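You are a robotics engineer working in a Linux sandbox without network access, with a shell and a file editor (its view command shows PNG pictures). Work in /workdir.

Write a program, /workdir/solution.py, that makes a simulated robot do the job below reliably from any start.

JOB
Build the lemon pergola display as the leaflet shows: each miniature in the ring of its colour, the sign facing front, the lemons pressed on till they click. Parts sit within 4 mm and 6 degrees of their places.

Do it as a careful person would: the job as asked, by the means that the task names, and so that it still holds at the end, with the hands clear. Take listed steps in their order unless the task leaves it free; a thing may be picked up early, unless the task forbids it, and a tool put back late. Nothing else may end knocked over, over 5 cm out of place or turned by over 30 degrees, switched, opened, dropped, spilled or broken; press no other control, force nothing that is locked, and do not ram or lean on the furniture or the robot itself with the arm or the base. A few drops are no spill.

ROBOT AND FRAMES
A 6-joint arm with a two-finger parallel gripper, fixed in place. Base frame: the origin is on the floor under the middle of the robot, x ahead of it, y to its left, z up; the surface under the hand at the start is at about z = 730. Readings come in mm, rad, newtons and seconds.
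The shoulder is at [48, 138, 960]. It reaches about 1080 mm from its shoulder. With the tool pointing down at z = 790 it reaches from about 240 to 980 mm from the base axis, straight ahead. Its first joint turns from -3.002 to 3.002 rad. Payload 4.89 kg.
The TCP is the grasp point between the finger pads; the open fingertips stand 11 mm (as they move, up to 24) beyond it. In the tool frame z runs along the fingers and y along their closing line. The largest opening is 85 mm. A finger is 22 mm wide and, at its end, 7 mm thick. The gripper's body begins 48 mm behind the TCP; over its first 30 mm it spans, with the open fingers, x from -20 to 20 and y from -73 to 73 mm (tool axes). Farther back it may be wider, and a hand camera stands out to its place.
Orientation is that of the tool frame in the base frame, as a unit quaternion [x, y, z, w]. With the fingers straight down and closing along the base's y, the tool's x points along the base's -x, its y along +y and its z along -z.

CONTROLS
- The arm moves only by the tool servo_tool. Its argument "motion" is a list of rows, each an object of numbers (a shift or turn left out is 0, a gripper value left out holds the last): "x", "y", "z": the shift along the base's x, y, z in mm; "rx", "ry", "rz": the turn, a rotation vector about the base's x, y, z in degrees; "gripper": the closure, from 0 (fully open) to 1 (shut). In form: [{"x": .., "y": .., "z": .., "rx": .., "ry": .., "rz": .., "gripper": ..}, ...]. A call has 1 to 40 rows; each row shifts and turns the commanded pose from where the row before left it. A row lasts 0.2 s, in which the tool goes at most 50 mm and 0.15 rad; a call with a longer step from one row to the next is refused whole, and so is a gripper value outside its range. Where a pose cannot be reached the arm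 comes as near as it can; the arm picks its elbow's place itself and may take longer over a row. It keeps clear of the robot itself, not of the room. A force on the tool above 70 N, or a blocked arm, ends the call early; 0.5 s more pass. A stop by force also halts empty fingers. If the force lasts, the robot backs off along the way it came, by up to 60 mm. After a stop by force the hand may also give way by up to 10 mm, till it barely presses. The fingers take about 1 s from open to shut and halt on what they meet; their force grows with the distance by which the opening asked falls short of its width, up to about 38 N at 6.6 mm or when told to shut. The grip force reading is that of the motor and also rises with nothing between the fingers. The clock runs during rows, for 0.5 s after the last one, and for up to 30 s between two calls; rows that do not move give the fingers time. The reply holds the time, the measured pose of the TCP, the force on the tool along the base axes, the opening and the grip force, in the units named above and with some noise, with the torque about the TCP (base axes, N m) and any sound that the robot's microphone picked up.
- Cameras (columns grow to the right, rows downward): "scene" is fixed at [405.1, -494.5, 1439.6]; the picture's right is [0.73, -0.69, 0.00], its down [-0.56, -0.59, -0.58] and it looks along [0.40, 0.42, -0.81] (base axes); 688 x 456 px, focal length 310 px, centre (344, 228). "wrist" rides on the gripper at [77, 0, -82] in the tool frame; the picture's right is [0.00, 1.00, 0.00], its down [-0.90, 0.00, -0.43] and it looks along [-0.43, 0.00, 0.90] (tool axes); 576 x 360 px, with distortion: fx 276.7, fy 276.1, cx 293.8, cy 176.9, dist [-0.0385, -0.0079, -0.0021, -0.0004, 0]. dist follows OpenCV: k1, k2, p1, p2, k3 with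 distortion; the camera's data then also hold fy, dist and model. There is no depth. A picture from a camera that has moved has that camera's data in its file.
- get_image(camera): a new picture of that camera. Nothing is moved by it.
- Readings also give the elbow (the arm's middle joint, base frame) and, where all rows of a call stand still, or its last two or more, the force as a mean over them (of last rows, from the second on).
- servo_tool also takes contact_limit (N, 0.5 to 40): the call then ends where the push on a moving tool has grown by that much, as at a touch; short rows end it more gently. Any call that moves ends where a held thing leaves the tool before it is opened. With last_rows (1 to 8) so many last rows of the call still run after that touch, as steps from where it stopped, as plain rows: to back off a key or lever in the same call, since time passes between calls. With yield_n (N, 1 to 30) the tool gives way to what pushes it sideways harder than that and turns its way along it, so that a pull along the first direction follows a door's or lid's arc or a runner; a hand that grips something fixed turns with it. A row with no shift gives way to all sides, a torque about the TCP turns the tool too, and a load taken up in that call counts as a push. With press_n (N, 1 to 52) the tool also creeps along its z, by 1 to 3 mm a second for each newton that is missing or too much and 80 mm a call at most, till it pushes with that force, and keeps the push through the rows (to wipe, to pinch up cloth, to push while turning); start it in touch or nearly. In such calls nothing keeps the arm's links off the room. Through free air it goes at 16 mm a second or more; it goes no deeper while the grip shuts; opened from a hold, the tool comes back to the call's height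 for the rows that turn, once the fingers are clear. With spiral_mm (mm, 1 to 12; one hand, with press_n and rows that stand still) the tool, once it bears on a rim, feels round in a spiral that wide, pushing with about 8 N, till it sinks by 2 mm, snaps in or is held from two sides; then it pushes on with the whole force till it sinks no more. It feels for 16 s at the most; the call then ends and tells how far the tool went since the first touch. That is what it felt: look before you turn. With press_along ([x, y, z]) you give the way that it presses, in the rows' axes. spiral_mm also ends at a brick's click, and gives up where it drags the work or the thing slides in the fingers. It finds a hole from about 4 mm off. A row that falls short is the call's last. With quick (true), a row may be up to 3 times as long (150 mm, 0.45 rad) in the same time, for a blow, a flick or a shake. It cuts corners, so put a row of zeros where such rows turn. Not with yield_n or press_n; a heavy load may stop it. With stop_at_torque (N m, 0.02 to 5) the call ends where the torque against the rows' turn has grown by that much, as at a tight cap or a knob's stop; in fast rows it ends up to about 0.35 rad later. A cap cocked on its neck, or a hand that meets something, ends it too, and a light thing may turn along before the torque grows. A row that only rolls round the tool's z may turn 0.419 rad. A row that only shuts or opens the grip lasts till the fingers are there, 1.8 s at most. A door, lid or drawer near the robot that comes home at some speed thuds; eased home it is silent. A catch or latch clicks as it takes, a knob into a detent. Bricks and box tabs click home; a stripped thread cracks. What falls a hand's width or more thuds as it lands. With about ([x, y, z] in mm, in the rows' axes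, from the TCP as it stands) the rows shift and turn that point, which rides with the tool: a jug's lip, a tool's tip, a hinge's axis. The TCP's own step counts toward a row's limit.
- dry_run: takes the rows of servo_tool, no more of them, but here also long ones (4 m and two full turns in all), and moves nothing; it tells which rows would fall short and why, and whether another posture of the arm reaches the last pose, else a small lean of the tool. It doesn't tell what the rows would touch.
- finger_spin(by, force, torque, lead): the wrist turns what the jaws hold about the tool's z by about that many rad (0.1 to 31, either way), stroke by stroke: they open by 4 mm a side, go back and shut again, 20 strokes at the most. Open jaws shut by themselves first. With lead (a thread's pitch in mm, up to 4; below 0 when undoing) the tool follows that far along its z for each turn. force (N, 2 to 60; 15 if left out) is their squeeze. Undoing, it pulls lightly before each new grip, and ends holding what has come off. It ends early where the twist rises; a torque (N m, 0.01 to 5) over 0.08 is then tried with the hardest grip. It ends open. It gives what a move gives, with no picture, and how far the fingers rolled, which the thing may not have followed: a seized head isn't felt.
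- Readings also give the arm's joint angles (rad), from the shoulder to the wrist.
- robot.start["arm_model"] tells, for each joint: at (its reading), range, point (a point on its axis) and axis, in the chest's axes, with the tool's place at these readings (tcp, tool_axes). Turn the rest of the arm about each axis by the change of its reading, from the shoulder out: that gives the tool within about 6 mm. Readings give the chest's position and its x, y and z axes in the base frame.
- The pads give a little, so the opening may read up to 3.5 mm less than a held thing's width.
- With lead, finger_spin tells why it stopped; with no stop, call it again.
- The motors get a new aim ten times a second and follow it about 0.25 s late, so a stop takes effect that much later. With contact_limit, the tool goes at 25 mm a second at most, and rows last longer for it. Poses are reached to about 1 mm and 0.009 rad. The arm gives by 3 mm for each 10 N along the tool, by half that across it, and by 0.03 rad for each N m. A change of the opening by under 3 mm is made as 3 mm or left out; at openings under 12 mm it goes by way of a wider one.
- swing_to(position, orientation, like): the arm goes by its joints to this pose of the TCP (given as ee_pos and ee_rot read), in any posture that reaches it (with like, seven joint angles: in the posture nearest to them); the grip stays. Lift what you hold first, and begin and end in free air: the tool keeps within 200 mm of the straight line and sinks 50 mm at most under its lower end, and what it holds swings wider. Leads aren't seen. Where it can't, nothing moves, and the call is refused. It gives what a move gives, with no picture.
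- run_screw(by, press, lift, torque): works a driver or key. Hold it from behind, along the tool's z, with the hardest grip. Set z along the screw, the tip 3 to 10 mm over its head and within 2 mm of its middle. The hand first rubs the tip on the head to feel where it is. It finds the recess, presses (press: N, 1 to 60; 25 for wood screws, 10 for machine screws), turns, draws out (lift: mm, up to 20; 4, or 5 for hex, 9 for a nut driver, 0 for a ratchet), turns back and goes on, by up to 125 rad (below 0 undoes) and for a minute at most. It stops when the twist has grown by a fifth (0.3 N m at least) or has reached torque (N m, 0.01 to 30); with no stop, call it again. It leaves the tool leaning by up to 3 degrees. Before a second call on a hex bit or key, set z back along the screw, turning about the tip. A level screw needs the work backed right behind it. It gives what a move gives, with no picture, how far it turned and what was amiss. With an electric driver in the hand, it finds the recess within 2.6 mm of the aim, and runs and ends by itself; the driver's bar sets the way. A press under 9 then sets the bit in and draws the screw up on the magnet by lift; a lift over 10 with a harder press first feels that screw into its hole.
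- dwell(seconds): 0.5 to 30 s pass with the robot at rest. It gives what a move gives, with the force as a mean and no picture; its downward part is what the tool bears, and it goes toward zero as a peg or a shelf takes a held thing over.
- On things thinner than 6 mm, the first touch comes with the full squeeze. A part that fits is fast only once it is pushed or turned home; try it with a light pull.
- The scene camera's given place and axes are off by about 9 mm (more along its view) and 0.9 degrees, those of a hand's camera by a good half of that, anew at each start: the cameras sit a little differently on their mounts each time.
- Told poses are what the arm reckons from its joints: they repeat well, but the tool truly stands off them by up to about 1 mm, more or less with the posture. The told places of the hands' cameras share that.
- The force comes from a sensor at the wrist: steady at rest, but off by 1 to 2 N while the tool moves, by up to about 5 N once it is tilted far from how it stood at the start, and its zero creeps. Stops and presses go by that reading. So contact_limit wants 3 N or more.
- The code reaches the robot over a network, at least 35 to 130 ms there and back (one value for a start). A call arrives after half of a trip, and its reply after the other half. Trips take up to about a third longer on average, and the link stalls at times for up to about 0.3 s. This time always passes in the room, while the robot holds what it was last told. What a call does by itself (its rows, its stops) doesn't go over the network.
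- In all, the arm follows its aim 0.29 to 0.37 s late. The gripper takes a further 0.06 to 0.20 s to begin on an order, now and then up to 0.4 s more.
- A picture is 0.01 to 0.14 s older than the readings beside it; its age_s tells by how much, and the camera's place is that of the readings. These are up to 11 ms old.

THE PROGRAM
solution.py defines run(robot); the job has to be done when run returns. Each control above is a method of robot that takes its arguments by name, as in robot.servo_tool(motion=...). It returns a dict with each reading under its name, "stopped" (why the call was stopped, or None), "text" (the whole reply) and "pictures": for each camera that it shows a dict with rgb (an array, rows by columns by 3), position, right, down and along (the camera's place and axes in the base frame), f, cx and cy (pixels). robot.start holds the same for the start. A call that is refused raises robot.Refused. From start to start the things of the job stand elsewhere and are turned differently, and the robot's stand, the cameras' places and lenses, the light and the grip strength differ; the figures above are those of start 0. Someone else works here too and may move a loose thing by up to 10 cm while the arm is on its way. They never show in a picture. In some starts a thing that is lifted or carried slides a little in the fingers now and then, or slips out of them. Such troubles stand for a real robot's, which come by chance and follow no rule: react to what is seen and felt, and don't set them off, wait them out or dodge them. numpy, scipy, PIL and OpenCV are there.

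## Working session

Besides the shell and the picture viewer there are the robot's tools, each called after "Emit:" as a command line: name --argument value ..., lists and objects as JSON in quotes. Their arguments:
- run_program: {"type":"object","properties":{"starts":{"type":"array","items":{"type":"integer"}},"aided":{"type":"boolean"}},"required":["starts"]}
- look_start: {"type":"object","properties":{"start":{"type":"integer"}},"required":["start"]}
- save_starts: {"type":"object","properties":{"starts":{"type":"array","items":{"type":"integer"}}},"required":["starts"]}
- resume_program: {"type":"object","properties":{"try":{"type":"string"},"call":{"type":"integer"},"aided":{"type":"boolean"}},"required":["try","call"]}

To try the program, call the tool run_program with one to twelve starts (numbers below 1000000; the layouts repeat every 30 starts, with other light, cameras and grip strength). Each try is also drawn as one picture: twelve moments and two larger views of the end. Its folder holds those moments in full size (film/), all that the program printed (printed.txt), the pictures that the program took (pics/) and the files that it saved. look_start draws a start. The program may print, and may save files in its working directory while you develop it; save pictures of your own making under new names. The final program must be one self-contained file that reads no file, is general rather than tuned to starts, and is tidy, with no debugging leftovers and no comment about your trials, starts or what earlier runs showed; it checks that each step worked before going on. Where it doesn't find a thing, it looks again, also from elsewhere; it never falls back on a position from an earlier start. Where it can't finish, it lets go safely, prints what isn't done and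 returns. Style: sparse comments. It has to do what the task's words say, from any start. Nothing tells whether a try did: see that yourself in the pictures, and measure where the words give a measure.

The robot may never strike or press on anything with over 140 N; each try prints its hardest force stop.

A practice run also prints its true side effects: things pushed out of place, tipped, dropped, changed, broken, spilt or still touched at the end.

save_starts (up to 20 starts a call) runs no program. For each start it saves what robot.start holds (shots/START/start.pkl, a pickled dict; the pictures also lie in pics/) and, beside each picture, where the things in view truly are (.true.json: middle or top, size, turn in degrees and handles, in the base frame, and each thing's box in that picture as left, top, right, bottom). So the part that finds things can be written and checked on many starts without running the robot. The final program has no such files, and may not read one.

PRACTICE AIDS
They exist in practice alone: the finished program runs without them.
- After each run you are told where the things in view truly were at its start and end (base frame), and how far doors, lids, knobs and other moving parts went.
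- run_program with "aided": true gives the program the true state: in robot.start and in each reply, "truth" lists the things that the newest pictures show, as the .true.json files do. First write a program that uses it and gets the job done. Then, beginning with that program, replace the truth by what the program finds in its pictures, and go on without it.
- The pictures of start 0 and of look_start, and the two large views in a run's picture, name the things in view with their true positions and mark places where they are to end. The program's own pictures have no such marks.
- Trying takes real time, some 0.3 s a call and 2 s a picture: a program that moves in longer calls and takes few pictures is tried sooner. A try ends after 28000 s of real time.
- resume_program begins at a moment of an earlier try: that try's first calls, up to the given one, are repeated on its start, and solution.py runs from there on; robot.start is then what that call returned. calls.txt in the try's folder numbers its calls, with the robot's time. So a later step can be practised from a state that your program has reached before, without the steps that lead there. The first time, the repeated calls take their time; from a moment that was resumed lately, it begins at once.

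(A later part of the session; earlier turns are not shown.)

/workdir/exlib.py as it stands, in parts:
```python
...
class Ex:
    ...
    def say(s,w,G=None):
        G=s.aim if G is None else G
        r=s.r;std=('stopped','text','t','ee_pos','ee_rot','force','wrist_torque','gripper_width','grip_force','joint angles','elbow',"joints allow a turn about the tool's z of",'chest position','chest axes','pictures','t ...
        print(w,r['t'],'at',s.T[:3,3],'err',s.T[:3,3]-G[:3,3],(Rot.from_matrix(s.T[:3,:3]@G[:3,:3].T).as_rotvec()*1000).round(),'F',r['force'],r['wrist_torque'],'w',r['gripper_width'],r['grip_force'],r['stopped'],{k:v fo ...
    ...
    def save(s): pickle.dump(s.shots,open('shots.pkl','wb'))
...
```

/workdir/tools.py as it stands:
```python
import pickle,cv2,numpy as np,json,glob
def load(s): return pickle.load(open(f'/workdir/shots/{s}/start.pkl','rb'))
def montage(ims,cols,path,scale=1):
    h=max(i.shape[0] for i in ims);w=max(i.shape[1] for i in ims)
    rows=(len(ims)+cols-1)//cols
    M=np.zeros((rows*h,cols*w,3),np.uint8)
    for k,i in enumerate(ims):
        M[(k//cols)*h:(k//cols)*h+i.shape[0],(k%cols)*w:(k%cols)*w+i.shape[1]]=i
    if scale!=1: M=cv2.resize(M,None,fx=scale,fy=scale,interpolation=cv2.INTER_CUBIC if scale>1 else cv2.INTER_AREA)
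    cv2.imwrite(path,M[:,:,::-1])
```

View /workdir/tmp/a.png

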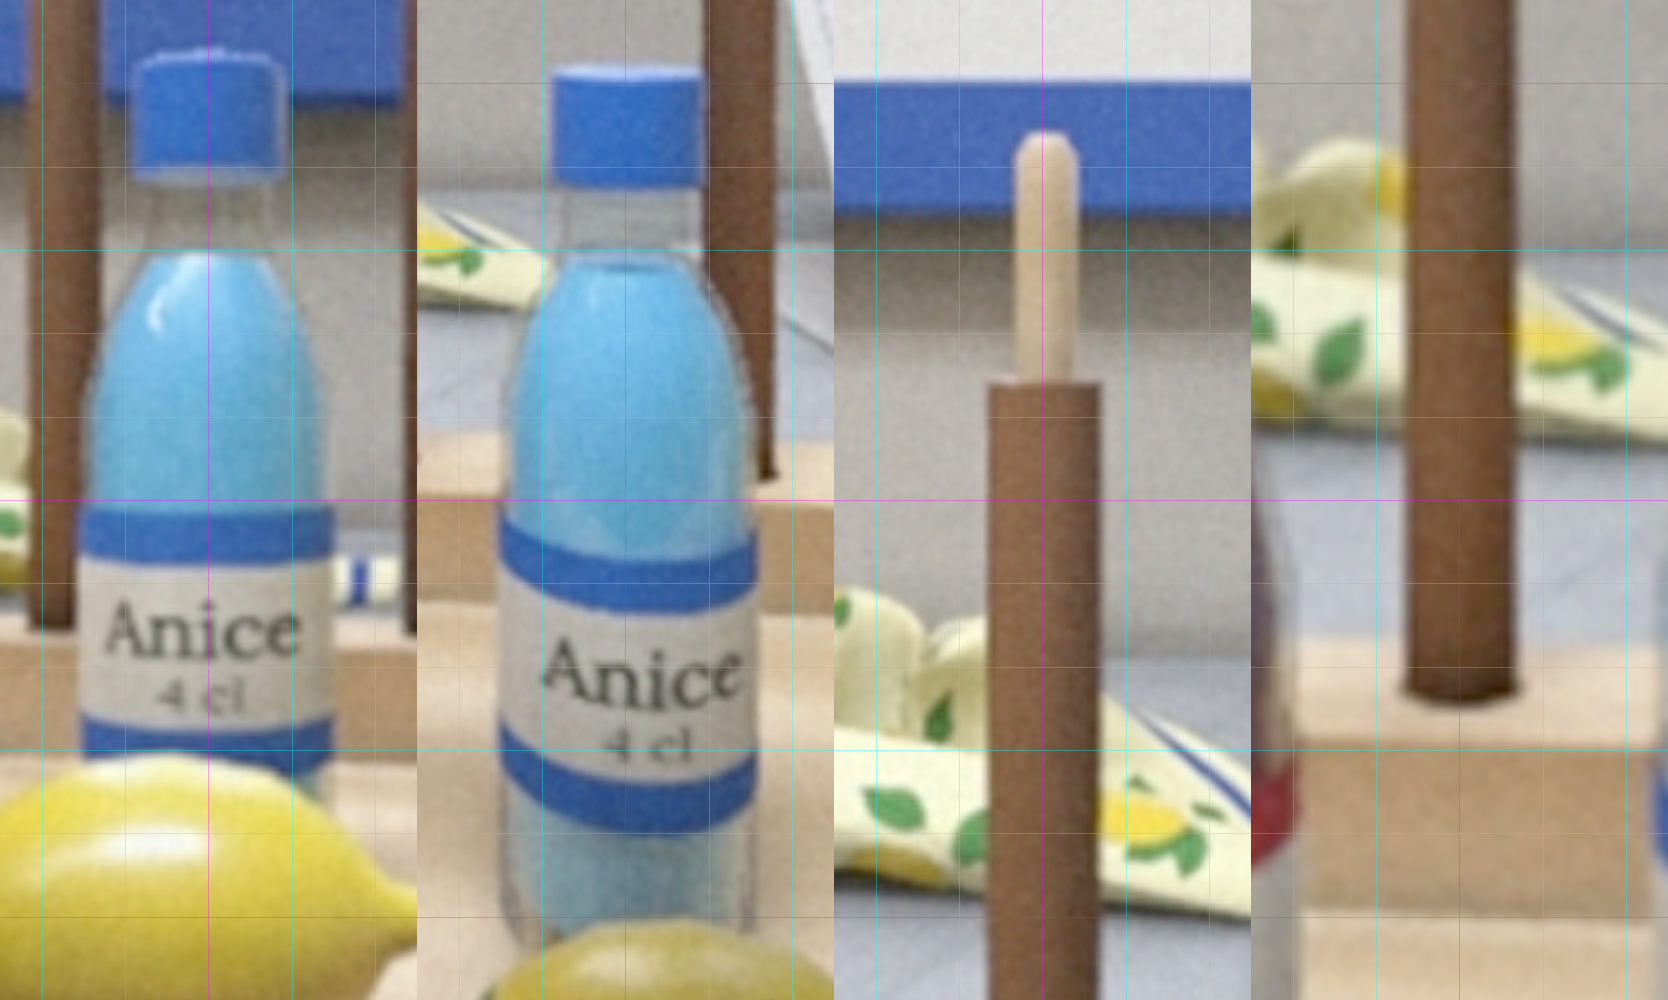

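View /workdir/tmp/b.png

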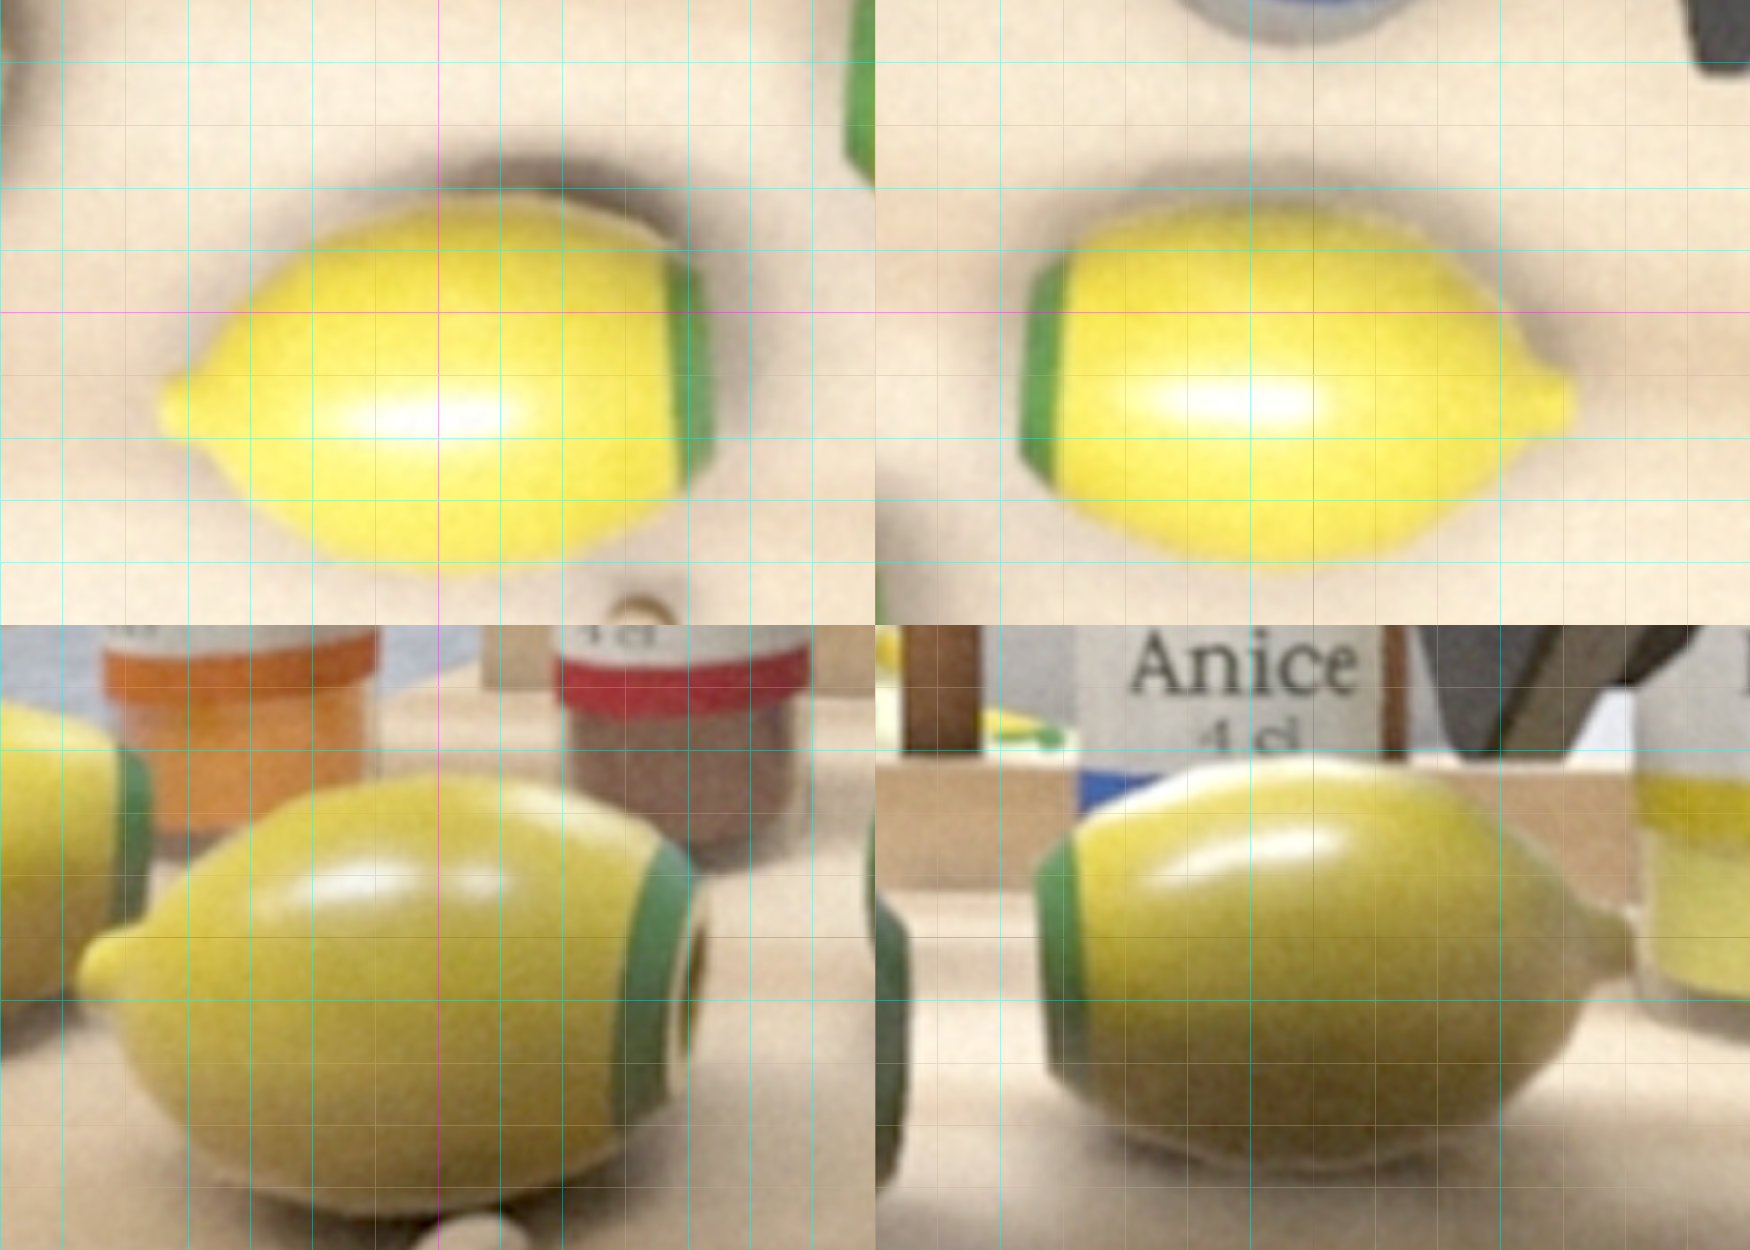

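View /workdir/tmp/c.png

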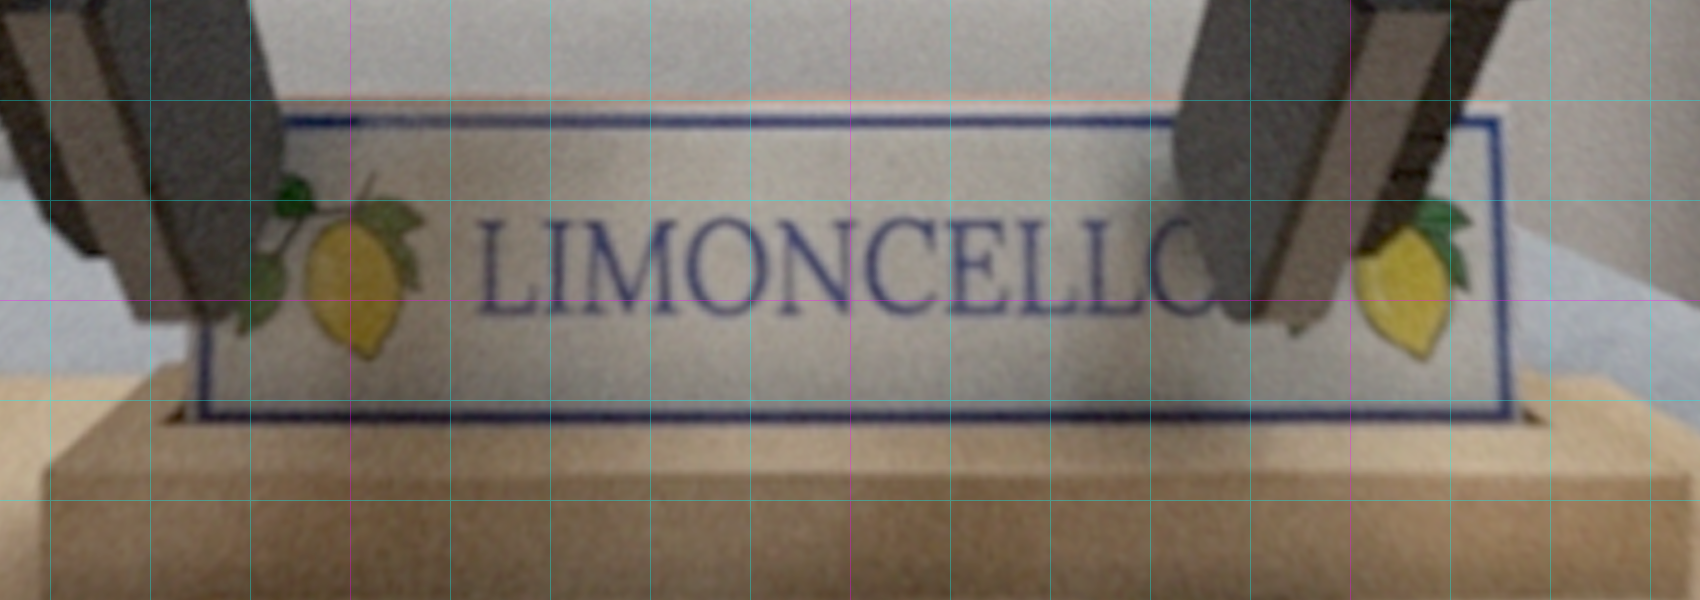

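```bash
cd /workdir; cat > src/a_base.py <<'E'
"""Builds the lemon pergola display: miniatures, sign, posts, beams, rafters, lemons.

Parts are found by fitting their outlines to the hand camera's pictures. Lengths are in mm,
angles in degrees unless they are joint angles, and poses are 4 x 4 matrices.
"""
import itertools
from functools import lru_cache

import cv2
import numpy as np
from scipy import ndimage
from scipy.optimize import least_squares, linear_sum_assignment
from scipy.spatial.transform import Rotation

X, Y, Z = np.eye(3)
inv, norm = np.linalg.inv, np.linalg.norm


class Trouble(Exception):
    """A step did not work out."""


# ---------------------------------------------------------------- geometry

def shift(x=0.0, y=0.0, z=0.0):
    T = np.eye(4)
    T[:3, 3] = x, y, z
    return T


def twist(v):
    T = shift(*v[:3])
    T[:3, :3] = cv2.Rodrigues(np.array(v[3:6], float))[0]
    return T


def turn(axis, degrees):
    return twist(np.r_[0, 0, 0, np.radians(degrees) * np.asarray(axis)])


def rotvec(T):
    return Rotation.from_matrix(T[:3, :3]).as_rotvec()


def placed(T, point):
    T = T.copy()
    T[:3, 3] = point
    return T


def apply(T, points):
    return np.asarray(points, float) @ T[:3, :3].T + T[:3, 3]


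def unit(v):
    return v / np.maximum(norm(v, axis=-1, keepdims=True), 1e-9)


def heading(v):
    return np.degrees(np.arctan2(v[1], v[0]))


def angle(a, b):
    return np.degrees(np.arccos(np.clip(unit(a) @ unit(b), -1, 1)))


def swing(a, b):
    """The smallest turn that takes direction a to b."""
    return turn(unit(np.cross(a, b)), angle(a, b))


def downward(yaw=0.0, pitch=0.0):
    """The tool pointing down, its camera looking towards yaw, its fingers pitched that way."""
    return turn(Z, yaw) @ turn(Y, 180 - pitch)


def box(x0, x1, y0, y1, z0, z1):
    return shift((x0 + x1) / 2, (y0 + y1) / 2, (z0 + z1) / 2), np.abs([x1 - x0, y1 - y0, z1 - z0]) / 2


def moved(T, boxes):
    return [(T @ B, half) for B, half in boxes]


def local(boxes, points):
    frames = np.array([B for B, _ in boxes])
    return (points[None] - frames[:, None, :3, 3]) @ frames[:, :3, :3], np.array([h for _, h in boxes])[:, None]


def distances(boxes, points):
    """Signed distance of each point from the nearest box."""
    if not boxes:
        return np.full(len(points), np.inf)
    inside, half = local(boxes, points)
    out = np.abs(inside) - half
    return (norm(np.maximum(out, 0), axis=2) + np.minimum(out.max(2), 0)).min(0)


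def hidden(boxes, points, eye, grow=0.0):
    """Which points a box hides from the eye."""
    if not boxes:
        return np.zeros(len(points), bool)
    inside, half = local(boxes, np.vstack([points, eye]))
    start, ray = inside[:, :-1], inside[:, -1:] - inside[:, :-1] + 1e-9
    a, b = (-half - grow - start) / ray, (half + grow - start) / ray
    return (np.maximum(np.minimum(a, b).max(2), 0) < np.minimum(np.maximum(a, b).min(2), 1)).any(0)


def skin(boxes, step):
    """Points all over the faces of the boxes."""
    clouds = []
    for B, half in boxes:
        grid = np.stack(np.meshgrid(*[np.linspace(-h, h, int(2 * h / step) + 2) for h in half]), -1).reshape(-1, 3)
        clouds.append(apply(B, grid[(np.abs(grid) > half - 1e-6).any(1)]))
    return np.vstack(clouds)


def line(a, b, step=5.0):
    a, b = np.array(a, float), np.array(b, float)
    n = max(2, int(norm(b - a) / step))
    return a + np.linspace(0, 1, n + 2)[1:-1, None] * (b - a), np.tile(unit(b - a), (n, 1))


def circle(x, y, z, r, n):
    a = np.arange(n) * 2 * np.pi / n
    return np.c_[x + r * np.cos(a), y + r * np.sin(a), z + 0 * a], np.c_[-np.sin(a), np.cos(a), 0 * a]


def loop(corners, step=5.0):
    return [line(a, b, step) for a, b in zip(corners, corners[1:] + corners[:1])]


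def joined(edges):
    return np.vstack([e[0] for e in edges]), np.vstack([e[1] for e in edges])


E
cat > src/b_shapes.py <<'E'
# ---------------------------------------------------------------- the kit

class Block:
    """A part with flat faces: boxes for its body, and its edges as points with tangents."""

    def __init__(self, name, boxes, edges):
        self.name, self.boxes = name, boxes
        self.points, self.tangents = joined(edges)
        self.skin = skin(boxes, 7)

    def outline(self, eye):
        seen = ~hidden(self.boxes, self.points, eye, -0.05)
        return self.points[seen], self.tangents[seen]


class Turned:
    """A part that is round about its z: its profile as (z, radius), and the heights of its rims."""

    def __init__(self, name, profile, flanks, rims, boxes):
        self.name, self.boxes, self.flanks = name, boxes, np.array(flanks, float)
        self.z, self.r = np.array(profile, float).T
        self.rims = joined([circle(0, 0, z, r, n) for z, r, n in rims])
        self.skin = np.vstack([circle(0, 0, z, self.radius(z), 12)[0]
                               for z in np.linspace(self.z[0], self.z[-1], int(np.ptp(self.z) / 6) + 2)])

    def radius(self, z):
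        return np.interp(z, self.z, self.r, left=0, right=0)

    def outline(self, eye):
        z = self.flanks
        r, slope = self.radius(z), self.radius(z + 0.5) - self.radius(z - 0.5)
        cosine = (r - slope * (z - eye[2])) / max(norm(eye[:2]), 1e-6)
        z, r, slope, cosine = (np.tile(v[np.abs(cosine) < 0.97], 2) for v in (z, r, slope, cosine))
        a = np.arctan2(eye[1], eye[0]) + np.arccos(cosine) * np.repeat([1, -1], len(z) // 2)
        flank = np.c_[r * np.cos(a), r * np.sin(a), z]
        along = unit(np.cross(np.c_[np.cos(a), np.sin(a), -slope], eye - flank))
        points, tangents = joined([(flank, along), self.rims])
        ray = points[:, None] + np.geomspace(1, 90, 20)[:, None] * unit(eye - points)[:, None]
        seen = (np.hypot(ray[..., 0], ray[..., 1]) > self.radius(ray[..., 2]) - 0.15).all(1)
        return points[seen], tangents[seen]


def notched_bar(name, length, width, height, notches, gap, depth, side, extra=()):
    """A bar along x with notches in its top (side 1) or its bottom (side -1)."""
    x, y, top = length / 2, width / 2, side * height / 2
    floor = top - side * depth
    cuts = [-x] + [n + s * gap / 2 for n in notches for s in (-1, 1)] + [x]
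    boxes = [box(-x, x, -y, y, -top, floor)]
    edges = loop([(-x, -y, -top), (x, -y, -top), (x, y, -top), (-x, y, -top)]) + list(extra)
    for a, b in zip(cuts[::2], cuts[1::2]):
        boxes.append(box(a, b, -y, y, -top, top))
        edges += loop([(a, -y, top), (b, -y, top), (b, y, top), (a, y, top)], 4)
    for s in (-y, y):
        edges += [line((e, s, -top), (e, s, top), 4) for e in (-x, x)]
        for a, b in zip(cuts[1:-1:2], cuts[2::2]):
            edges += [line((a, s, top), (a, s, floor)), line((a, s, floor), (b, s, floor)),
                      line((b, s, floor), (b, s, top))]
    bar = Block(name, boxes, edges)
    bar.size = np.array([length, width, height])
    return bar


PLINTH_HEIGHT, TRAY_HEIGHT = 28.0, 8.0
RINGS = [(x, 5.0) for x in (-86, -43, 0, 43, 86)]
HOLES = [(x, y) for y in (-55.0, 55.0) for x in (-110.0, 110.0)]
NOTCHES = (-72.0, -24.0, 24.0, 72.0)
SLOT_Y = -60.0

# The plinth's frame lies in the middle of its top; its front is towards -y.
PLINTH = Block("plinth", [box(-130, 130, -80, 80, -PLINTH_HEIGHT, 0)],
               loop([(-130.1, -80.1, 0), (130.1, -80.1, 0), (130.1, 80.1, 0), (-130.1, 80.1, 0)], 9)
               + loop([(-65.7, -63, 0), (65.7, -63, 0), (65.7, -57, 0), (-65.7, -57, 0)], 7)
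               + [circle(x, y, 0, 20.6, 24) for x, y in RINGS] + [circle(x, y, 0, 7.15, 16) for x, y in HOLES])
BEAM = notched_bar("beam", 269.6, 15.6, 15.6, NOTCHES, 11.0, 6.0, 1,
                   [circle(x, 0, z, 4.1, 10) for x in (-110, 110) for z in (-7.8, 7.8)])
RAFTER = notched_bar("rafter", 169.6, 9.7, 15.6, (-55, 55), 17.0, 6.0, -1)
# The sign stands on its frame's origin; its face is towards -y.
SIGN = Block("sign", [box(-65, 65, -2.6, 2.6, 0, 42)],
             loop([(-65, -2.6, 42), (65, -2.6, 42), (65, 2.6, 42), (-65, 2.6, 42)], 4)
             + [line((x, y, 12), (x, y, 42), 4) for x in (-65, 65) for y in (-2.6, 2.6)])
BOTTLE = Turned("miniature",
                [(0, 14.9), (15.9, 14.9), (16, 15.2), (49, 15.2), (49.1, 14.9), (60, 14.5), (68, 13), (76, 9.7),
                 (81, 7.6), (88.4, 7.5), (88.5, 8.85), (102, 8.85)],
                list(range(18, 48, 3)) + list(range(90, 102, 2)),
                [(16, 15.2, 28), (22.5, 15.2, 28), (42.5, 15.2, 28), (49, 15.2, 28), (88.5, 8.85, 20), (102, 8.85, 24)],
                [box(-14, 14, -14, 14, 0, 74), box(-8.8, 8.8, -8.8, 8.8, 74, 102)])
POST = Turned("post", [(0, 6.75), (156, 6.75), (156.1, 3.7), (184, 3.7), (186, 2.2)],
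              list(range(3, 155, 5)) + list(range(159, 184, 3)),
              [(0, 6.75, 20), (156, 6.75, 24), (186, 2.2, 8)],
              [box(-6.7, 6.7, -6.7, 6.7, 0, 156), box(-3.7, 3.7, -3.7, 3.7, 156, 186)])
# A lemon's frame lies in the mouth of its socket.
LEMON = Turned("lemon",
               [(0, 7.7), (3, 10), (8, 12.5), (14, 14.3), (20, 14.9), (26, 14), (32, 11.2), (37, 7.3), (40, 3.5),
                (41, 2.7), (43.3, 2.2), (44.2, 0.8)],
               np.arange(1.5, 43, 1.5), [(0, 7.7, 24), (3, 10, 28), (0, 4, 12)],
               [box(-13.5, 13.5, -13.5, 13.5, 5, 33), box(-7, 7, -7, 7, 0, 42)])


# ---------------------------------------------------------------- the hand

CAMERA_AT = np.array([77.0, 0.0, -82.0])


def fingertip(opening):
    """How far the fingertips stand beyond the TCP."""
    return np.sqrt(56.8 ** 2 - (opening / 2 - 5.4) ** 2) - 32.0


@lru_cache(maxsize=None)
def hand_boxes(opening):
    """The fingers' pads and links, then the body and its camera, in the tool frame."""
    def link(a, b, half_x, half_y):
        a, b = np.r_[0, a], np.r_[0, b]
        return shift(*(a + b) / 2) @ swing(Z, b - a), np.array([half_x, half_y, norm(b - a) / 2 + 2])

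    y, tip = opening / 2, fingertip(opening)
    bend = np.arcsin(37.1 / 56.8) - np.arcsin((y - 5.4) / 56.8) - 0.13
    knuckle = (30.6 + 31.8 * np.cos(bend), -83.4 + 31.8 * np.sin(bend))
    outer, inner = (y + 25.2, tip - 51.4), (y + 7.3, tip - 44.9)
    finger = [box(-11, 11, y, y + 7, tip - 38, tip), box(-8, 8, y + 5, y + 13, tip - 45, tip - 17),
              link((y + 12, tip - 38), outer, 13.5, 7), link(outer, knuckle, 13.5, 7),
              link(inner, (12.7, -76.9), 19.5, 6.5), link(knuckle, (30.6, -83.4), 12, 7)]
    body = [box(-20, 20, -25, 25, -78, -48), box(-36, 36, -38, 38, -190, -72), box(-58, -30, -18, 18, -145, -100),
            box(30, 85, -8, 8, -130, -100),
            (shift(*CAMERA_AT) @ turn(Y, -25.5) @ shift(z=-17), np.array([18.0, 18.0, 18.0]))]
    return finger + moved(turn(Z, 180), finger) + body


@lru_cache(maxsize=None)
def hand_skin(opening):
    boxes = hand_boxes(opening)
    return np.vstack([skin([boxes[0], boxes[6]], 6), skin(boxes[1:6] + boxes[7:], 14)])


E
cat > src/c_view.py <<'E'
# ---------------------------------------------------------------- pictures

class View:
    """A picture of the hand camera, with the tool's pose and the opening when it was taken."""

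    def __init__(self, picture, tool, opening, mount):
        self.rgb = picture["rgb"]
        axes = np.array([picture["right"], picture["down"], picture["along"]]).T
        self.told = placed(twist(np.r_[0, 0, 0, Rotation.from_matrix(axes).as_rotvec()]), picture["position"])
        self.tool, self.opening = tool, opening
        self.focal = np.array([picture["f"], picture.get("fy", picture["f"])])
        self.centre = np.array([picture["cx"], picture["cy"]]) - 0.5
        self.dist = np.array(picture.get("dist", np.zeros(5)), float)
        self.size = np.array(self.rgb.shape[1::-1])
        self.fingers = moved(tool, hand_boxes(round(opening))[:12])
        self.smooth = cv2.GaussianBlur(self.rgb.astype(np.float32), (0, 0), 0.7)
        self.smooth *= 128 / max(np.median(self.smooth), 40)
        self.set_mount(mount)

    def set_mount(self, mount):
        self.pose = self.told @ mount
        self.eye = self.pose[:3, 3]

    def project(self, points):
        c = (points - self.eye) @ self.pose[:3, :3]
        depth = np.maximum(c[..., 2], 1.0)
        x, y = c[..., 0] / depth, c[..., 1] / depth
        r = np.minimum(x * x + y * y, 2.5)
        k1, k2, p1, p2, k3 = self.dist
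        gain = 1 + r * (k1 + r * (k2 + r * k3))
        bent = np.stack([x * gain + 2 * p1 * x * y + p2 * (r + 2 * x * x),
                         y * gain + 2 * p2 * x * y + p1 * (r + 2 * y * y)], -1)
        return bent * self.focal + self.centre

    def rays(self, pixels):
        flat = (np.asarray(pixels, float).reshape(-1, 1, 2) - self.centre) / self.focal
        return np.c_[cv2.undistortPoints(flat, np.eye(3), self.dist)[:, 0], np.ones(len(flat))] @ self.pose[:3, :3].T

    def on_plane(self, pixels, z):
        rays = self.rays(pixels)
        return self.eye + rays * ((z - self.eye[2]) / np.minimum(rays[:, 2], -0.05))[:, None]

    def inside(self, pixels, margin=4):
        return ((pixels > margin) & (pixels < self.size - 1 - margin)).all(-1)

    def sees(self, points, blockers=()):
        return self.inside(self.project(points)) & ~hidden(self.fingers + list(blockers), points, self.eye, 1.0)

    def free(self):
        """1 where the picture shows the room, 0 where it shows the fingers."""
        mask = np.ones(self.size[::-1], np.float32)
        for finger in self.fingers:
            corners = np.clip(self.project(skin([(finger[0], finger[1] + 1)], 999)), -2000, 2000)
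            cv2.fillConvexPoly(mask, cv2.convexHull(corners.astype(np.int32)), 0)
        return mask

    def normals(self, points, tangents):
        pixels = self.project(points)
        along = unit(self.project(points + 0.2 * tangents) - pixels)
        return pixels, np.stack([-along[..., 1], along[..., 0]], -1)

    def contrast(self, pixels, normals, reach):
        """The colour gradient across the outline, in steps of half a pixel along the normals."""
        steps = np.arange(-reach - 1, reach + 1.1, 0.5)
        across = pixels[:, None] + steps[:, None] * normals[:, None]
        along = normals[:, None, ::-1] * [1, -1]
        colours = sum(sample(self.smooth, across + s * along, cv2.INTER_CUBIC) for s in (-1, 0, 1)) / 3
        return steps[1:-1], norm(colours[:, 2:] - colours[:, :-2], axis=2)

    def edges(self, points, tangents, reach):
        """The picture's edge next to each outline point: pixel, normal and weight."""
        pixels, normals = self.normals(points, tangents)
        steps, g = self.contrast(pixels, normals, reach)
        peaks = (g[:, 1:-1] >= g[:, :-2]) & (g[:, 1:-1] > g[:, 2:])
        merit = peaks * np.sqrt(g[:, 1:-1]) * np.exp(-0.7 * (steps[1:-1] / reach) ** 2)
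        rows, best = np.arange(len(points)), merit.argmax(1) + 1
        a, b, c = g[rows, best - 1], g[rows, best], g[rows, best + 1]
        offset = steps[best] + np.clip(0.25 * (a - c) / np.minimum(a - 2 * b + c, -1e-6), -0.5, 0.5)
        return pixels + offset[:, None] * normals, normals, peaks.any(1) * b ** 2 / (b ** 2 + 100)


def sample(image, pixels, how=cv2.INTER_LINEAR):
    pixels = np.clip(pixels, -9, 9999).astype(np.float32)
    return cv2.remap(image, pixels[..., 0], pixels[..., 1], how)


def outline_in(view, shape, T, blockers=()):
    """The outline points of a shape at T that the view shows, in the shape's frame."""
    points, tangents = shape.outline(apply(inv(T), view.eye))
    if not len(points):
        return points, tangents
    ray = unit(apply(inv(T), view.eye) - points)
    seen = view.sees(apply(T, points), blockers) & (np.abs((ray * tangents).sum(1)) < 0.97)
    return points[seen], tangents[seen]


def calibrate(views, T, mount):
    """The camera's true seat on its mount and the plinth's pose, from views of the plinth."""
    x = np.r_[mount[:3, 3], rotvec(mount), T[:3, 3], np.radians(heading(T[:, 0]))]

    def unpack(x):
        for view in views:
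            view.set_mount(twist(x[:6]))
        return twist(np.r_[x[6:9], 0, 0, x[9]])

    def misfit(x):
        T = unpack(x)
        errors = [((view.project(apply(T, points)) - pixels) * normals).sum(1) * weights
                  for view, points, pixels, normals, weights in matches]
        return np.concatenate(errors + [x[:3] / 8, x[3:6] / 0.015])

    unpack(x)
    own = [fit(PLINTH, T, [view], (8, 8, 8, 0.02, 0.02, 0.05), scan=12)[0] for view in views]
    for reach in (2, 1.5, 1.5):
        matches = []
        for view, S in zip(views, own):
            points, tangents = outline_in(view, PLINTH, S)
            matches.append((view, points, *view.edges(apply(S, points), tangents @ S[:3, :3].T, reach)))
        if reach == 2:
            x = least_squares(misfit, x, loss="soft_l1", x_scale="jac").x
        x = least_squares(misfit, x, loss="cauchy", f_scale=0.3, x_scale="jac").x
        own = [unpack(x)] * len(views)
    return twist(x[:6]), own[0]


def support(shape, T, views, blockers=()):
    """The share of the visible outline that lies on an edge of the pictures, and its number of points."""
    hits = []
    for view, S in zip(views, poses_in(views, T)):
        points, tangents = outline_in(view, shape, S, blockers)
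        if len(points):
            pixels, normals = view.normals(apply(S, points), tangents @ S[:3, :3].T)
            found, _, weights = view.edges(apply(S, points), tangents @ S[:3, :3].T, 2)
            hits.append(weights * np.exp(-((found - pixels) ** 2).sum(1) / 1.5))
    hits = np.concatenate(hits + [np.zeros(0)])
    return hits.sum() / (len(hits) + 3), len(hits)


def poses_in(views, T):
    return [T] * len(views)


def motion_of(view, points, centre, normals):
    """How far each point's picture moves along its normal for a small shift and turn about the centre."""
    pixels = view.project(points)
    by_shift = np.stack([((view.project(points + 0.1 * e) - pixels) * normals).sum(1) for e in (X, Y, Z)], 1) / 0.1
    return np.c_[by_shift, np.cross(points - centre, by_shift)]


def fit(shape, T, views, slack, scan=0.0, blockers=(), frame=None):
    """Moves a shape from T onto the pictures' edges; gives the pose and its support.

    slack is the doubt in T as three shifts and three turns (rad) in the given frame, by default
    the base's axes at the shape's origin. With scan, so many mm around T are searched first.
    """
    F = shift(*T[:3, 3]) if frame is None else frame
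    axes, slack = F[:3, :3], np.maximum(slack, 1e-5)
    to_base = np.kron(np.eye(2), axes)
    state = np.zeros(6)

    def pose():
        return F @ twist(state) @ inv(F) @ T

    def outlines():
        S = pose()
        for view in views:
            points, tangents = outline_in(view, shape, S, blockers)
            if len(points):
                yield view, apply(S, points), tangents @ S[:3, :3].T

    if scan:
        steps, tables = [], []
        for view, points, tangents in outlines():
            pixels, normals = view.normals(points, tangents)
            steps.append(motion_of(view, points, F[:3, 3], normals) @ to_base)
            g = view.contrast(pixels, normals, 40)[1]
            g = ndimage.maximum_filter1d(g / (g + 15), 3, axis=1)
            tables.append(g - ndimage.uniform_filter1d(g, 21, axis=1))
        if steps:
            steps, tables = np.vstack(steps), np.vstack(tables)
            rows, rng = np.arange(len(steps)), np.random.default_rng(0)
            spread = slack * scan / slack[:3].max()
            pool = np.zeros((1, 6))
            for width, count in ((1, 4000), (0.3, 1500), (0.1, 800)):
                trials = pool[rng.integers(len(pool), size=count)] + rng.uniform(-1, 1, (count, 6)) * spread * width
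                pool = np.vstack([pool, trials])
                cells = np.clip(np.rint(2 * pool @ steps.T + 81), 0, tables.shape[1] - 1).astype(int)
                merit = tables[rows, cells].mean(1) - 0.002 * ((pool / spread) ** 2).sum(1)
                pool = pool[np.argsort(-merit)[:12]]
            state = pool[0]
    for reach in (3, 2.5, 2, 1.5, 1.5):
        rows, errors, weights = [], [], []
        for view, points, tangents in outlines():
            found, normals, weight = view.edges(points, tangents, reach)
            rows.append(motion_of(view, points, apply(F, state[:3]), normals) @ to_base)
            errors.append(((found - view.project(points)) * normals).sum(1))
            weights.append(weight)
        if not rows:
            return T, 0.0
        J, errors, weights = np.vstack(rows), np.concatenate(errors), np.concatenate(weights)
        step = np.zeros(6)
        for _ in range(4):
            w = weights / (1 + ((errors - J @ step) / (reach / 3)) ** 2)
            step = np.linalg.solve(J.T @ (w[:, None] * J) + np.diag(slack ** -2.0),
                                   J.T @ (w * errors) - state / slack ** 2)
        state = state + step
    return pose(), support(shape, pose(), views, blockers)[0]


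E
cat > src/d_find.py <<'E'
# ---------------------------------------------------------------- finding things

class Ground:
    """A grid over a rectangle of the table, on which pictures are laid out flat."""

    def __init__(self, low, high, step):
        self.step = step
        self.xy = np.stack(np.meshgrid(*[np.arange(a, b, step) for a, b in zip(low, high)], indexing="ij"), -1)

    def flat(self, view, image, z):
        return sample(image, view.project(np.dstack([self.xy, np.full(self.xy.shape[:2], z)])))

    def disc(self, outer, inner=-1.0):
        n = int(outer / self.step) + 1
        r = np.hypot(*np.mgrid[-n:n + 1, -n:n + 1]) * self.step
        kernel = ((r <= outer) & (r > inner)).astype(np.float32)
        return kernel / kernel.sum()

    def peaks(self, merit, apart, count, least):
        tops = np.argwhere((merit == ndimage.maximum_filter(merit, int(2 * apart / self.step) + 1)) & (merit > least))
        return [self.xy[tuple(t)] for t in sorted(tops, key=lambda t: -merit[tuple(t)])[:count]]


def find_plinth(view, z):
    """The plinth's pose in one view, from its row of rings, its holes and its slot."""
    ground = Ground(view.eye[:2] - [350, 600], view.eye[:2] + [600, 600], 2.0)
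    pale = ground.flat(view, view.smooth.min(2), z)
    shown = cv2.erode(ground.flat(view, view.free(), z), np.ones((9, 9)))

    def darker(inner, outer):
        return np.clip(cv2.filter2D(pale, -1, outer) / (cv2.filter2D(pale, -1, inner) + 5) - 1, -0.3, 0.6) * shown

    ring = np.minimum(darker(ground.disc(20.6, 16), ground.disc(27, 22)), darker(ground.disc(20.6, 16), ground.disc(12)))
    spot = darker(ground.disc(5), ground.disc(14, 9))
    ring, spot = cv2.dilate(ring, np.ones((3, 3))), cv2.dilate(spot, np.ones((5, 5)))
    marks = [(ring, p, 2) for p in RINGS] + [(spot, p, 1) for p in HOLES]
    marks += [(spot, (x, SLOT_Y), 1) for x in (-50, -25, 0, 25, 50)]
    best = (-np.inf, None)
    for yaw in range(0, 360, 3):
        R = turn(Z, yaw)
        merit = sum(weight * np.roll(image, -np.rint(R[:2, :2] @ p / ground.step).astype(int), (0, 1))
                    for image, p, weight in marks)
        if merit.max() > best[0]:
            best = merit.max(), shift(*ground.xy[np.unravel_index(merit.argmax(), merit.shape)], z) @ R
    return fit(PLINTH, best[1], [view], (6, 6, 6, 0.01, 0.01, 0.05), scan=8)


E
cat > src/e_arm.py <<'E'
# ---------------------------------------------------------------- the arm

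class Kinematics:
    """The six joints of the arm, in the posture that it starts in: elbow up, wrist not flipped."""

    def __init__(self, start):
        model = start["arm_model"]
        real = [0, 1, 3, 4, 5, 6]
        points = np.array(model["point"])[real] + start["chest position"]
        axes = np.array(model["axis"])[real]
        self.limits = np.array(model["range"])[real]
        self.base = points[0]
        self.upper, self.fore = (norm(np.cross(points[k + 1] - points[k], axes[1])) for k in (1, 2))
        self.aside = (points[4] - points[0]) @ axes[1]
        self.wrist = (points[4] - points[5]) @ axes[4]
        self.hand = (np.array(model["tcp"]) + start["chest position"] - points[4]) @ axes[5]

    def solve(self, T):
        """The joint angles for a tool pose, or None."""
        x, z = T[:3, 0], T[:3, 2]
        centre = T[:3, 3] - self.hand * z - self.base
        if norm(centre[:2]) < self.aside + 60:
            return None
        pan = np.arctan2(centre[1], centre[0]) - np.arcsin(self.aside / norm(centre[:2]))
        out, left = np.array([np.cos(pan), np.sin(pan), 0]), np.array([-np.sin(pan), np.cos(pan), 0])
        back = unit(np.cross(left, z))
        joint = centre + self.wrist * back
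        r, h = joint @ out, joint[2]
        cosine = (r * r + h * h - self.upper ** 2 - self.fore ** 2) / (2 * self.upper * self.fore)
        if abs(cosine) > 1:
            return None
        elbow = np.arccos(cosine)
        lift = np.arctan2(r, h) - np.arctan2(self.fore * np.sin(elbow), self.upper + self.fore * cosine)
        nod = lift + elbow + np.pi / 2 - (np.arctan2(-back @ out, -back[2]) + np.pi / 2) % (2 * np.pi) + np.pi / 2
        q = np.array([pan, lift, elbow, nod, np.arccos(np.clip(left @ z, -1, 1)),
                      np.arctan2(np.cross(back, x) @ z, back @ x)])
        spare = np.minimum(q - self.limits[:, 0], self.limits[:, 1] - q)
        return q if (spare > [0.1, 0.1, 0.2, 0.1, 0.05, 0.06]).all() and q[4] > 0.22 else None

    def chain(self, q):
        """The elbow, the three joints of the wrist and the tool's pose."""
        out, left = np.array([np.cos(q[0]), np.sin(q[0]), 0]), np.array([-np.sin(q[0]), np.cos(q[0]), 0])

        def along(a):
            return np.sin(a) * out + np.cos(a) * Z

        elbow = self.base + self.upper * along(q[1])
        first = elbow + self.fore * along(q[1] + q[2])
        back = -along(q[1] + q[2] - q[3] + np.pi / 2)
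        second = first + self.aside * left
        third = second - self.wrist * back
        z = np.cos(q[4]) * left + np.sin(q[4]) * np.cross(back, left)
        x = np.cos(q[5]) * back + np.sin(q[5]) * np.cross(z, back)
        T = shift(*third + self.hand * z)
        T[:3, :3] = np.c_[x, np.cross(z, x), z]
        return elbow, first, second, third, T

    def spheres(self, q):
        """Centres and radii of spheres that cover the forearm and the wrist."""
        elbow, first, second, third, T = self.chain(q)
        z = T[:3, 2]
        links = [(elbow, first, 50, 9), (first - 0.25 * (second - first), second, 52, 5),
                 (second - 0.2 * (third - second), third, 48, 4), (third - 25 * z, third + 80 * z, 45, 4)]
        return (np.vstack([np.linspace(a, b, n) for a, b, _, n in links]),
                np.concatenate([np.full(n, r) for _, _, r, n in links]))


class Arm:
    """Moves the tool and keeps the last readings and the commanded pose."""

    def __init__(self, robot):
        self.robot = robot
        self.kin = Kinematics(robot.start)
        self.mount = np.eye(4)
        self.note(robot.start)
        self.aim = self.pose.copy()

    def note(self, reply):
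        self.reply = reply
        self.pose = placed(twist(np.r_[0, 0, 0, Rotation.from_quat(reply["ee_rot"]).as_rotvec()]), reply["ee_pos"])
        self.opening = reply["gripper_width"]

    def path(self, start, goal, step=45.0):
        """Poses along the straight line to the goal, turning the way that the joints allow."""
        a, b = self.kin.solve(start), self.kin.solve(goal)
        way = goal[:3, 3] - start[:3, 3]
        spin = rotvec(goal @ inv(start))
        by_joints = a is not None and b is not None and (norm(spin) > 0.6 or abs(b[5] - a[5]) > 2)
        n = int(norm(way) / step + 0.999) or 1
        while True:
            poses = []
            for t in np.arange(1, n) / n:
                R = self.kin.chain(a + t * (b - a))[4] if by_joints else twist(np.r_[0, 0, 0, t * spin]) @ start
                poses.append(placed(R, start[:3, 3] + t * way))
            poses.append(goal)
            widest = max(norm(rotvec(q @ inv(p))) for p, q in zip([start] + poses, poses))
            if widest < 0.145 or n > 150:
                return poses
            n = max(n + 1, int(n * widest / 0.145))

    def send(self, poses, opening=None, **options):
        """Runs through the poses; tells whether the tool got to the last one unstopped."""
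        for k in range(0, len(poses), 40):
            rows, last = [], self.aim
            for T in poses[k:k + 40]:
                step = np.r_[T[:3, 3] - last[:3, 3], np.degrees(rotvec(T @ inv(last)))]
                rows.append(dict(zip(("x", "y", "z", "rx", "ry", "rz"), step.tolist())))
                last = T
            if opening is not None:
                rows[0]["gripper"] = float(np.clip(1 - opening / 85, 0, 1))
            self.note(self.robot.servo_tool(motion=rows, **options))
            self.aim = last
            if self.reply["stopped"] or norm(self.pose[:3, 3] - last[:3, 3]) > 12:
                self.aim = self.pose.copy()
                return False
        return True

    def go(self, goal, step=45.0, opening=None, **options):
        return self.send(self.path(self.aim, goal, step), opening, **options)

    def grip(self, opening):
        self.note(self.robot.servo_tool(motion=[{"gripper": float(np.clip(1 - opening / 85, 0, 1))}]))

    def look(self):
        picture = self.robot.get_image(camera="wrist")["pictures"]["wrist"]
        return View(picture, self.pose, self.opening, self.mount)


def camera_pose(target, distance, yaw, lean):
    """The tool pose whose camera looks at the target from that far, leaning from the vertical towards yaw."""
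    R = downward(yaw, lean - 25.5)
    sight = apply(turn(Z, yaw) @ turn(Y, -lean), -Z)
    return placed(R, np.asarray(target) - distance * sight - apply(R, CAMERA_AT))


E
cat > dev.py <<'E'
import glob,pickle,json,time
from tools import montage,load
LIB=''.join(open(f).read() for f in sorted(glob.glob('/workdir/src/[a-y]_*.py')))
open('/workdir/lib.py','w').write(LIB)
from lib import *
np.set_printoptions(suppress=True,precision=2,linewidth=200)
def oldviews(run,mount):
    out=[]
    for s in pickle.load(open(f'/workdir/runs/{run}/shots.pkl','rb')):
        if 'wrist' not in s['pictures']: continue
        r=s['state'];T=placed(twist(np.r_[0,0,0,Rotation.from_quat(r['ee_rot']).as_rotvec()]),r['ee_pos'])
        out.append(View(s['pictures']['wrist'],T,r['gripper_width'],mount))
    return out
def draw(view,items=(),k=2,mask=False,blockers=(),gamma=1):
    im=cv2.resize((255*(view.rgb/255.)**gamma).astype(np.uint8),None,fx=k,fy=k,interpolation=cv2.INTER_CUBIC)
    if mask:
        m=cv2.resize(view.free(),None,fx=k,fy=k)>.5
        im[m!=ndimage.binary_erosion(m,border_value=1)]=(255,0,255)
    cols=[(0,255,0),(255,0,255),(0,255,255),(255,0,0),(0,0,255),(255,255,0)]
    for i,(sh,T) in enumerate(items):
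        P,_=outline_in(view,sh,T,blockers)
        for u in view.project(apply(T,P)): cv2.circle(im,tuple(int(round(c*16)) for c in (u+.5)*k-.5),12 if k<3 else 18,cols[i%6],-1,cv2.LINE_AA,4)
    return im
def crop(view,items,pt,size=100,k=4,**kw):
    im=draw(view,items,k,**kw);u=((view.project(np.array(pt,float))+.5)*k).astype(int);s=size*k//2
    im=np.pad(im,((s+400,s+400),(s+400,s+400),(0,0)));u=np.clip(u,-400,[576*k+400,360*k+400])+400
    return im[u[1]:u[1]+2*s,u[0]:u[0]+2*s]
E
cat > t1.py <<'E'
from dev import *
vs=oldviews('004_start0',np.eye(4))
t=time.time();T,s=find_plinth(vs[0],758);print(T[:3,3],heading(T[:,0]),s,time.time()-t)
t=time.time();M,T=calibrate([vs[i] for i in (0,2,3,8,9)],T,np.eye(4));print(M[:3,3],np.degrees(rotvec(M)),T[:3,3],heading(T[:,0]),time.time()-t)
np.save('tmp/M0.npy',M)
for v in vs: v.set_mount(M)
print([round(support(PLINTH,T,[v])[0],2) for v in vs])
montage([draw(vs[i],[(PLINTH,T)],1.5,True,gamma=.6) for i in (9,11,12,14)],2,'tmp/a.png')
for s in range(10):
    d=load(s);k=Kinematics(d);T=placed(twist(np.r_[0,0,0,Rotation.from_quat(d['ee_rot']).as_rotvec()]),d['ee_pos'])
    q=k.solve(T);v=View(d['pictures']['wrist'],T,85,np.eye(4));P,sc=find_plinth(v,758)
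    print(s,np.abs(q-np.array(d['joint angles'])[[0,1,3,4,5,6]]).max().round(3),np.abs(k.chain(q)[4]-T).max().round(4),np.array([k.upper,k.fore,k.aside,k.wrist,k.hand]),P[:3,3],round(heading(P[:,0]),1),round(sc,2))
for s in pickle.load(open('runs/005_start0/shots.pkl','rb'))[:9]:
    d=s['state'];T=placed(twist(np.r_[0,0,0,Rotation.from_quat(d['ee_rot']).as_rotvec()]),d['ee_pos']);print(k.solve(T)-np.array(d['joint angles'])[[0,1,3,4,5,6]])
c,r=k.spheres(k.solve(T));print((c[:,1]-r).min(),c[(c[:,1]-r).argmin()])
E
python3 t1.py
```

```text
[ 636.31 -127.47  753.11] -12.475206913363781 0.9407264601384553 0.5710523128509521
[ 1.07  0.55 -4.71] [ 0.39 -0.34  0.06] [ 634.78 -127.5   757.65] -12.58302397504995 0.31110501289367676
[np.float64(0.91), np.float64(0.93), np.float64(0.92), np.float64(0.94), np.float64(0.93), np.float64(0.94), np.float64(0.93), np.float64(0.92), np.float64(0.93), np.float64(0.94), np.float64(0.93), np.float64(0.94), np.float64(0.93), np.float64(0.92), np.float64(0.93)]
0 0.002 0.0 [424.98 391.97 134.06 100.03 242.12] [ 639.89 -125.6   753.49] -12.5 0.92
1 0.001 0.0 [425.02 391.95 134.04 100.01 242.04] [630.56 -90.89 759.32] 44.4 0.89
2 0.002 0.0 [424.98 392.01 133.99 100.01 242.04] [ 697.85 -119.4   753.08] -88.8 0.93
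3 0.001 0.0 [424.95 391.95 133.97  99.97 242.1 ] [ 581.28 -505.96  758.3 ] -91.8 0.22
4 0.001 0.0 [424.95 391.96 133.99 100.05 242.05] [902.39 192.29 753.28] -167.4 0.27
5 0.001 0.0 [425.06 391.97 133.99 100.03 242.01] [729.25 194.54 758.89] 160.3 0.27
6 0.001 0.0 [425.03 392.05 133.99 100.06 242.03] [638.91 -36.64 761.05] 83.3 0.9
7 0.001 0.0 [425.02 392.04 134.02 100.   242.02] [ 600.11 -292.63  751.94] -90.2 0.23
8 0.001 0.0 [425.02 392.02 133.98  99.96 242.  ] [571.9    3.41 756.75] 134.8 0.94
9 0.001 0.0 [424.98 392.01 133.94  99.99 242.09] [680.59 -31.72 759.54] -13.3 0.91
[ 0.  0. -0.  0.  0.  0.]
[ 0. -0.  0. -0.  0.  0.]
[-0. -0. -0. -0. -0.  0.]
[-0.  0. -0.  0.  0. -0.]
[-0. -0.  0.  0.  0. -0.]
[ 0. -0. -0.  0.  0.  0.]
[-0. -0.  0.  0.  0. -0.]
[-0. -0.  0.  0. -0. -0.]
[ 0.  0.  0. -0.  0.  0.]
-696.202091603947 [ 420.62 -644.2  1048.94]
```

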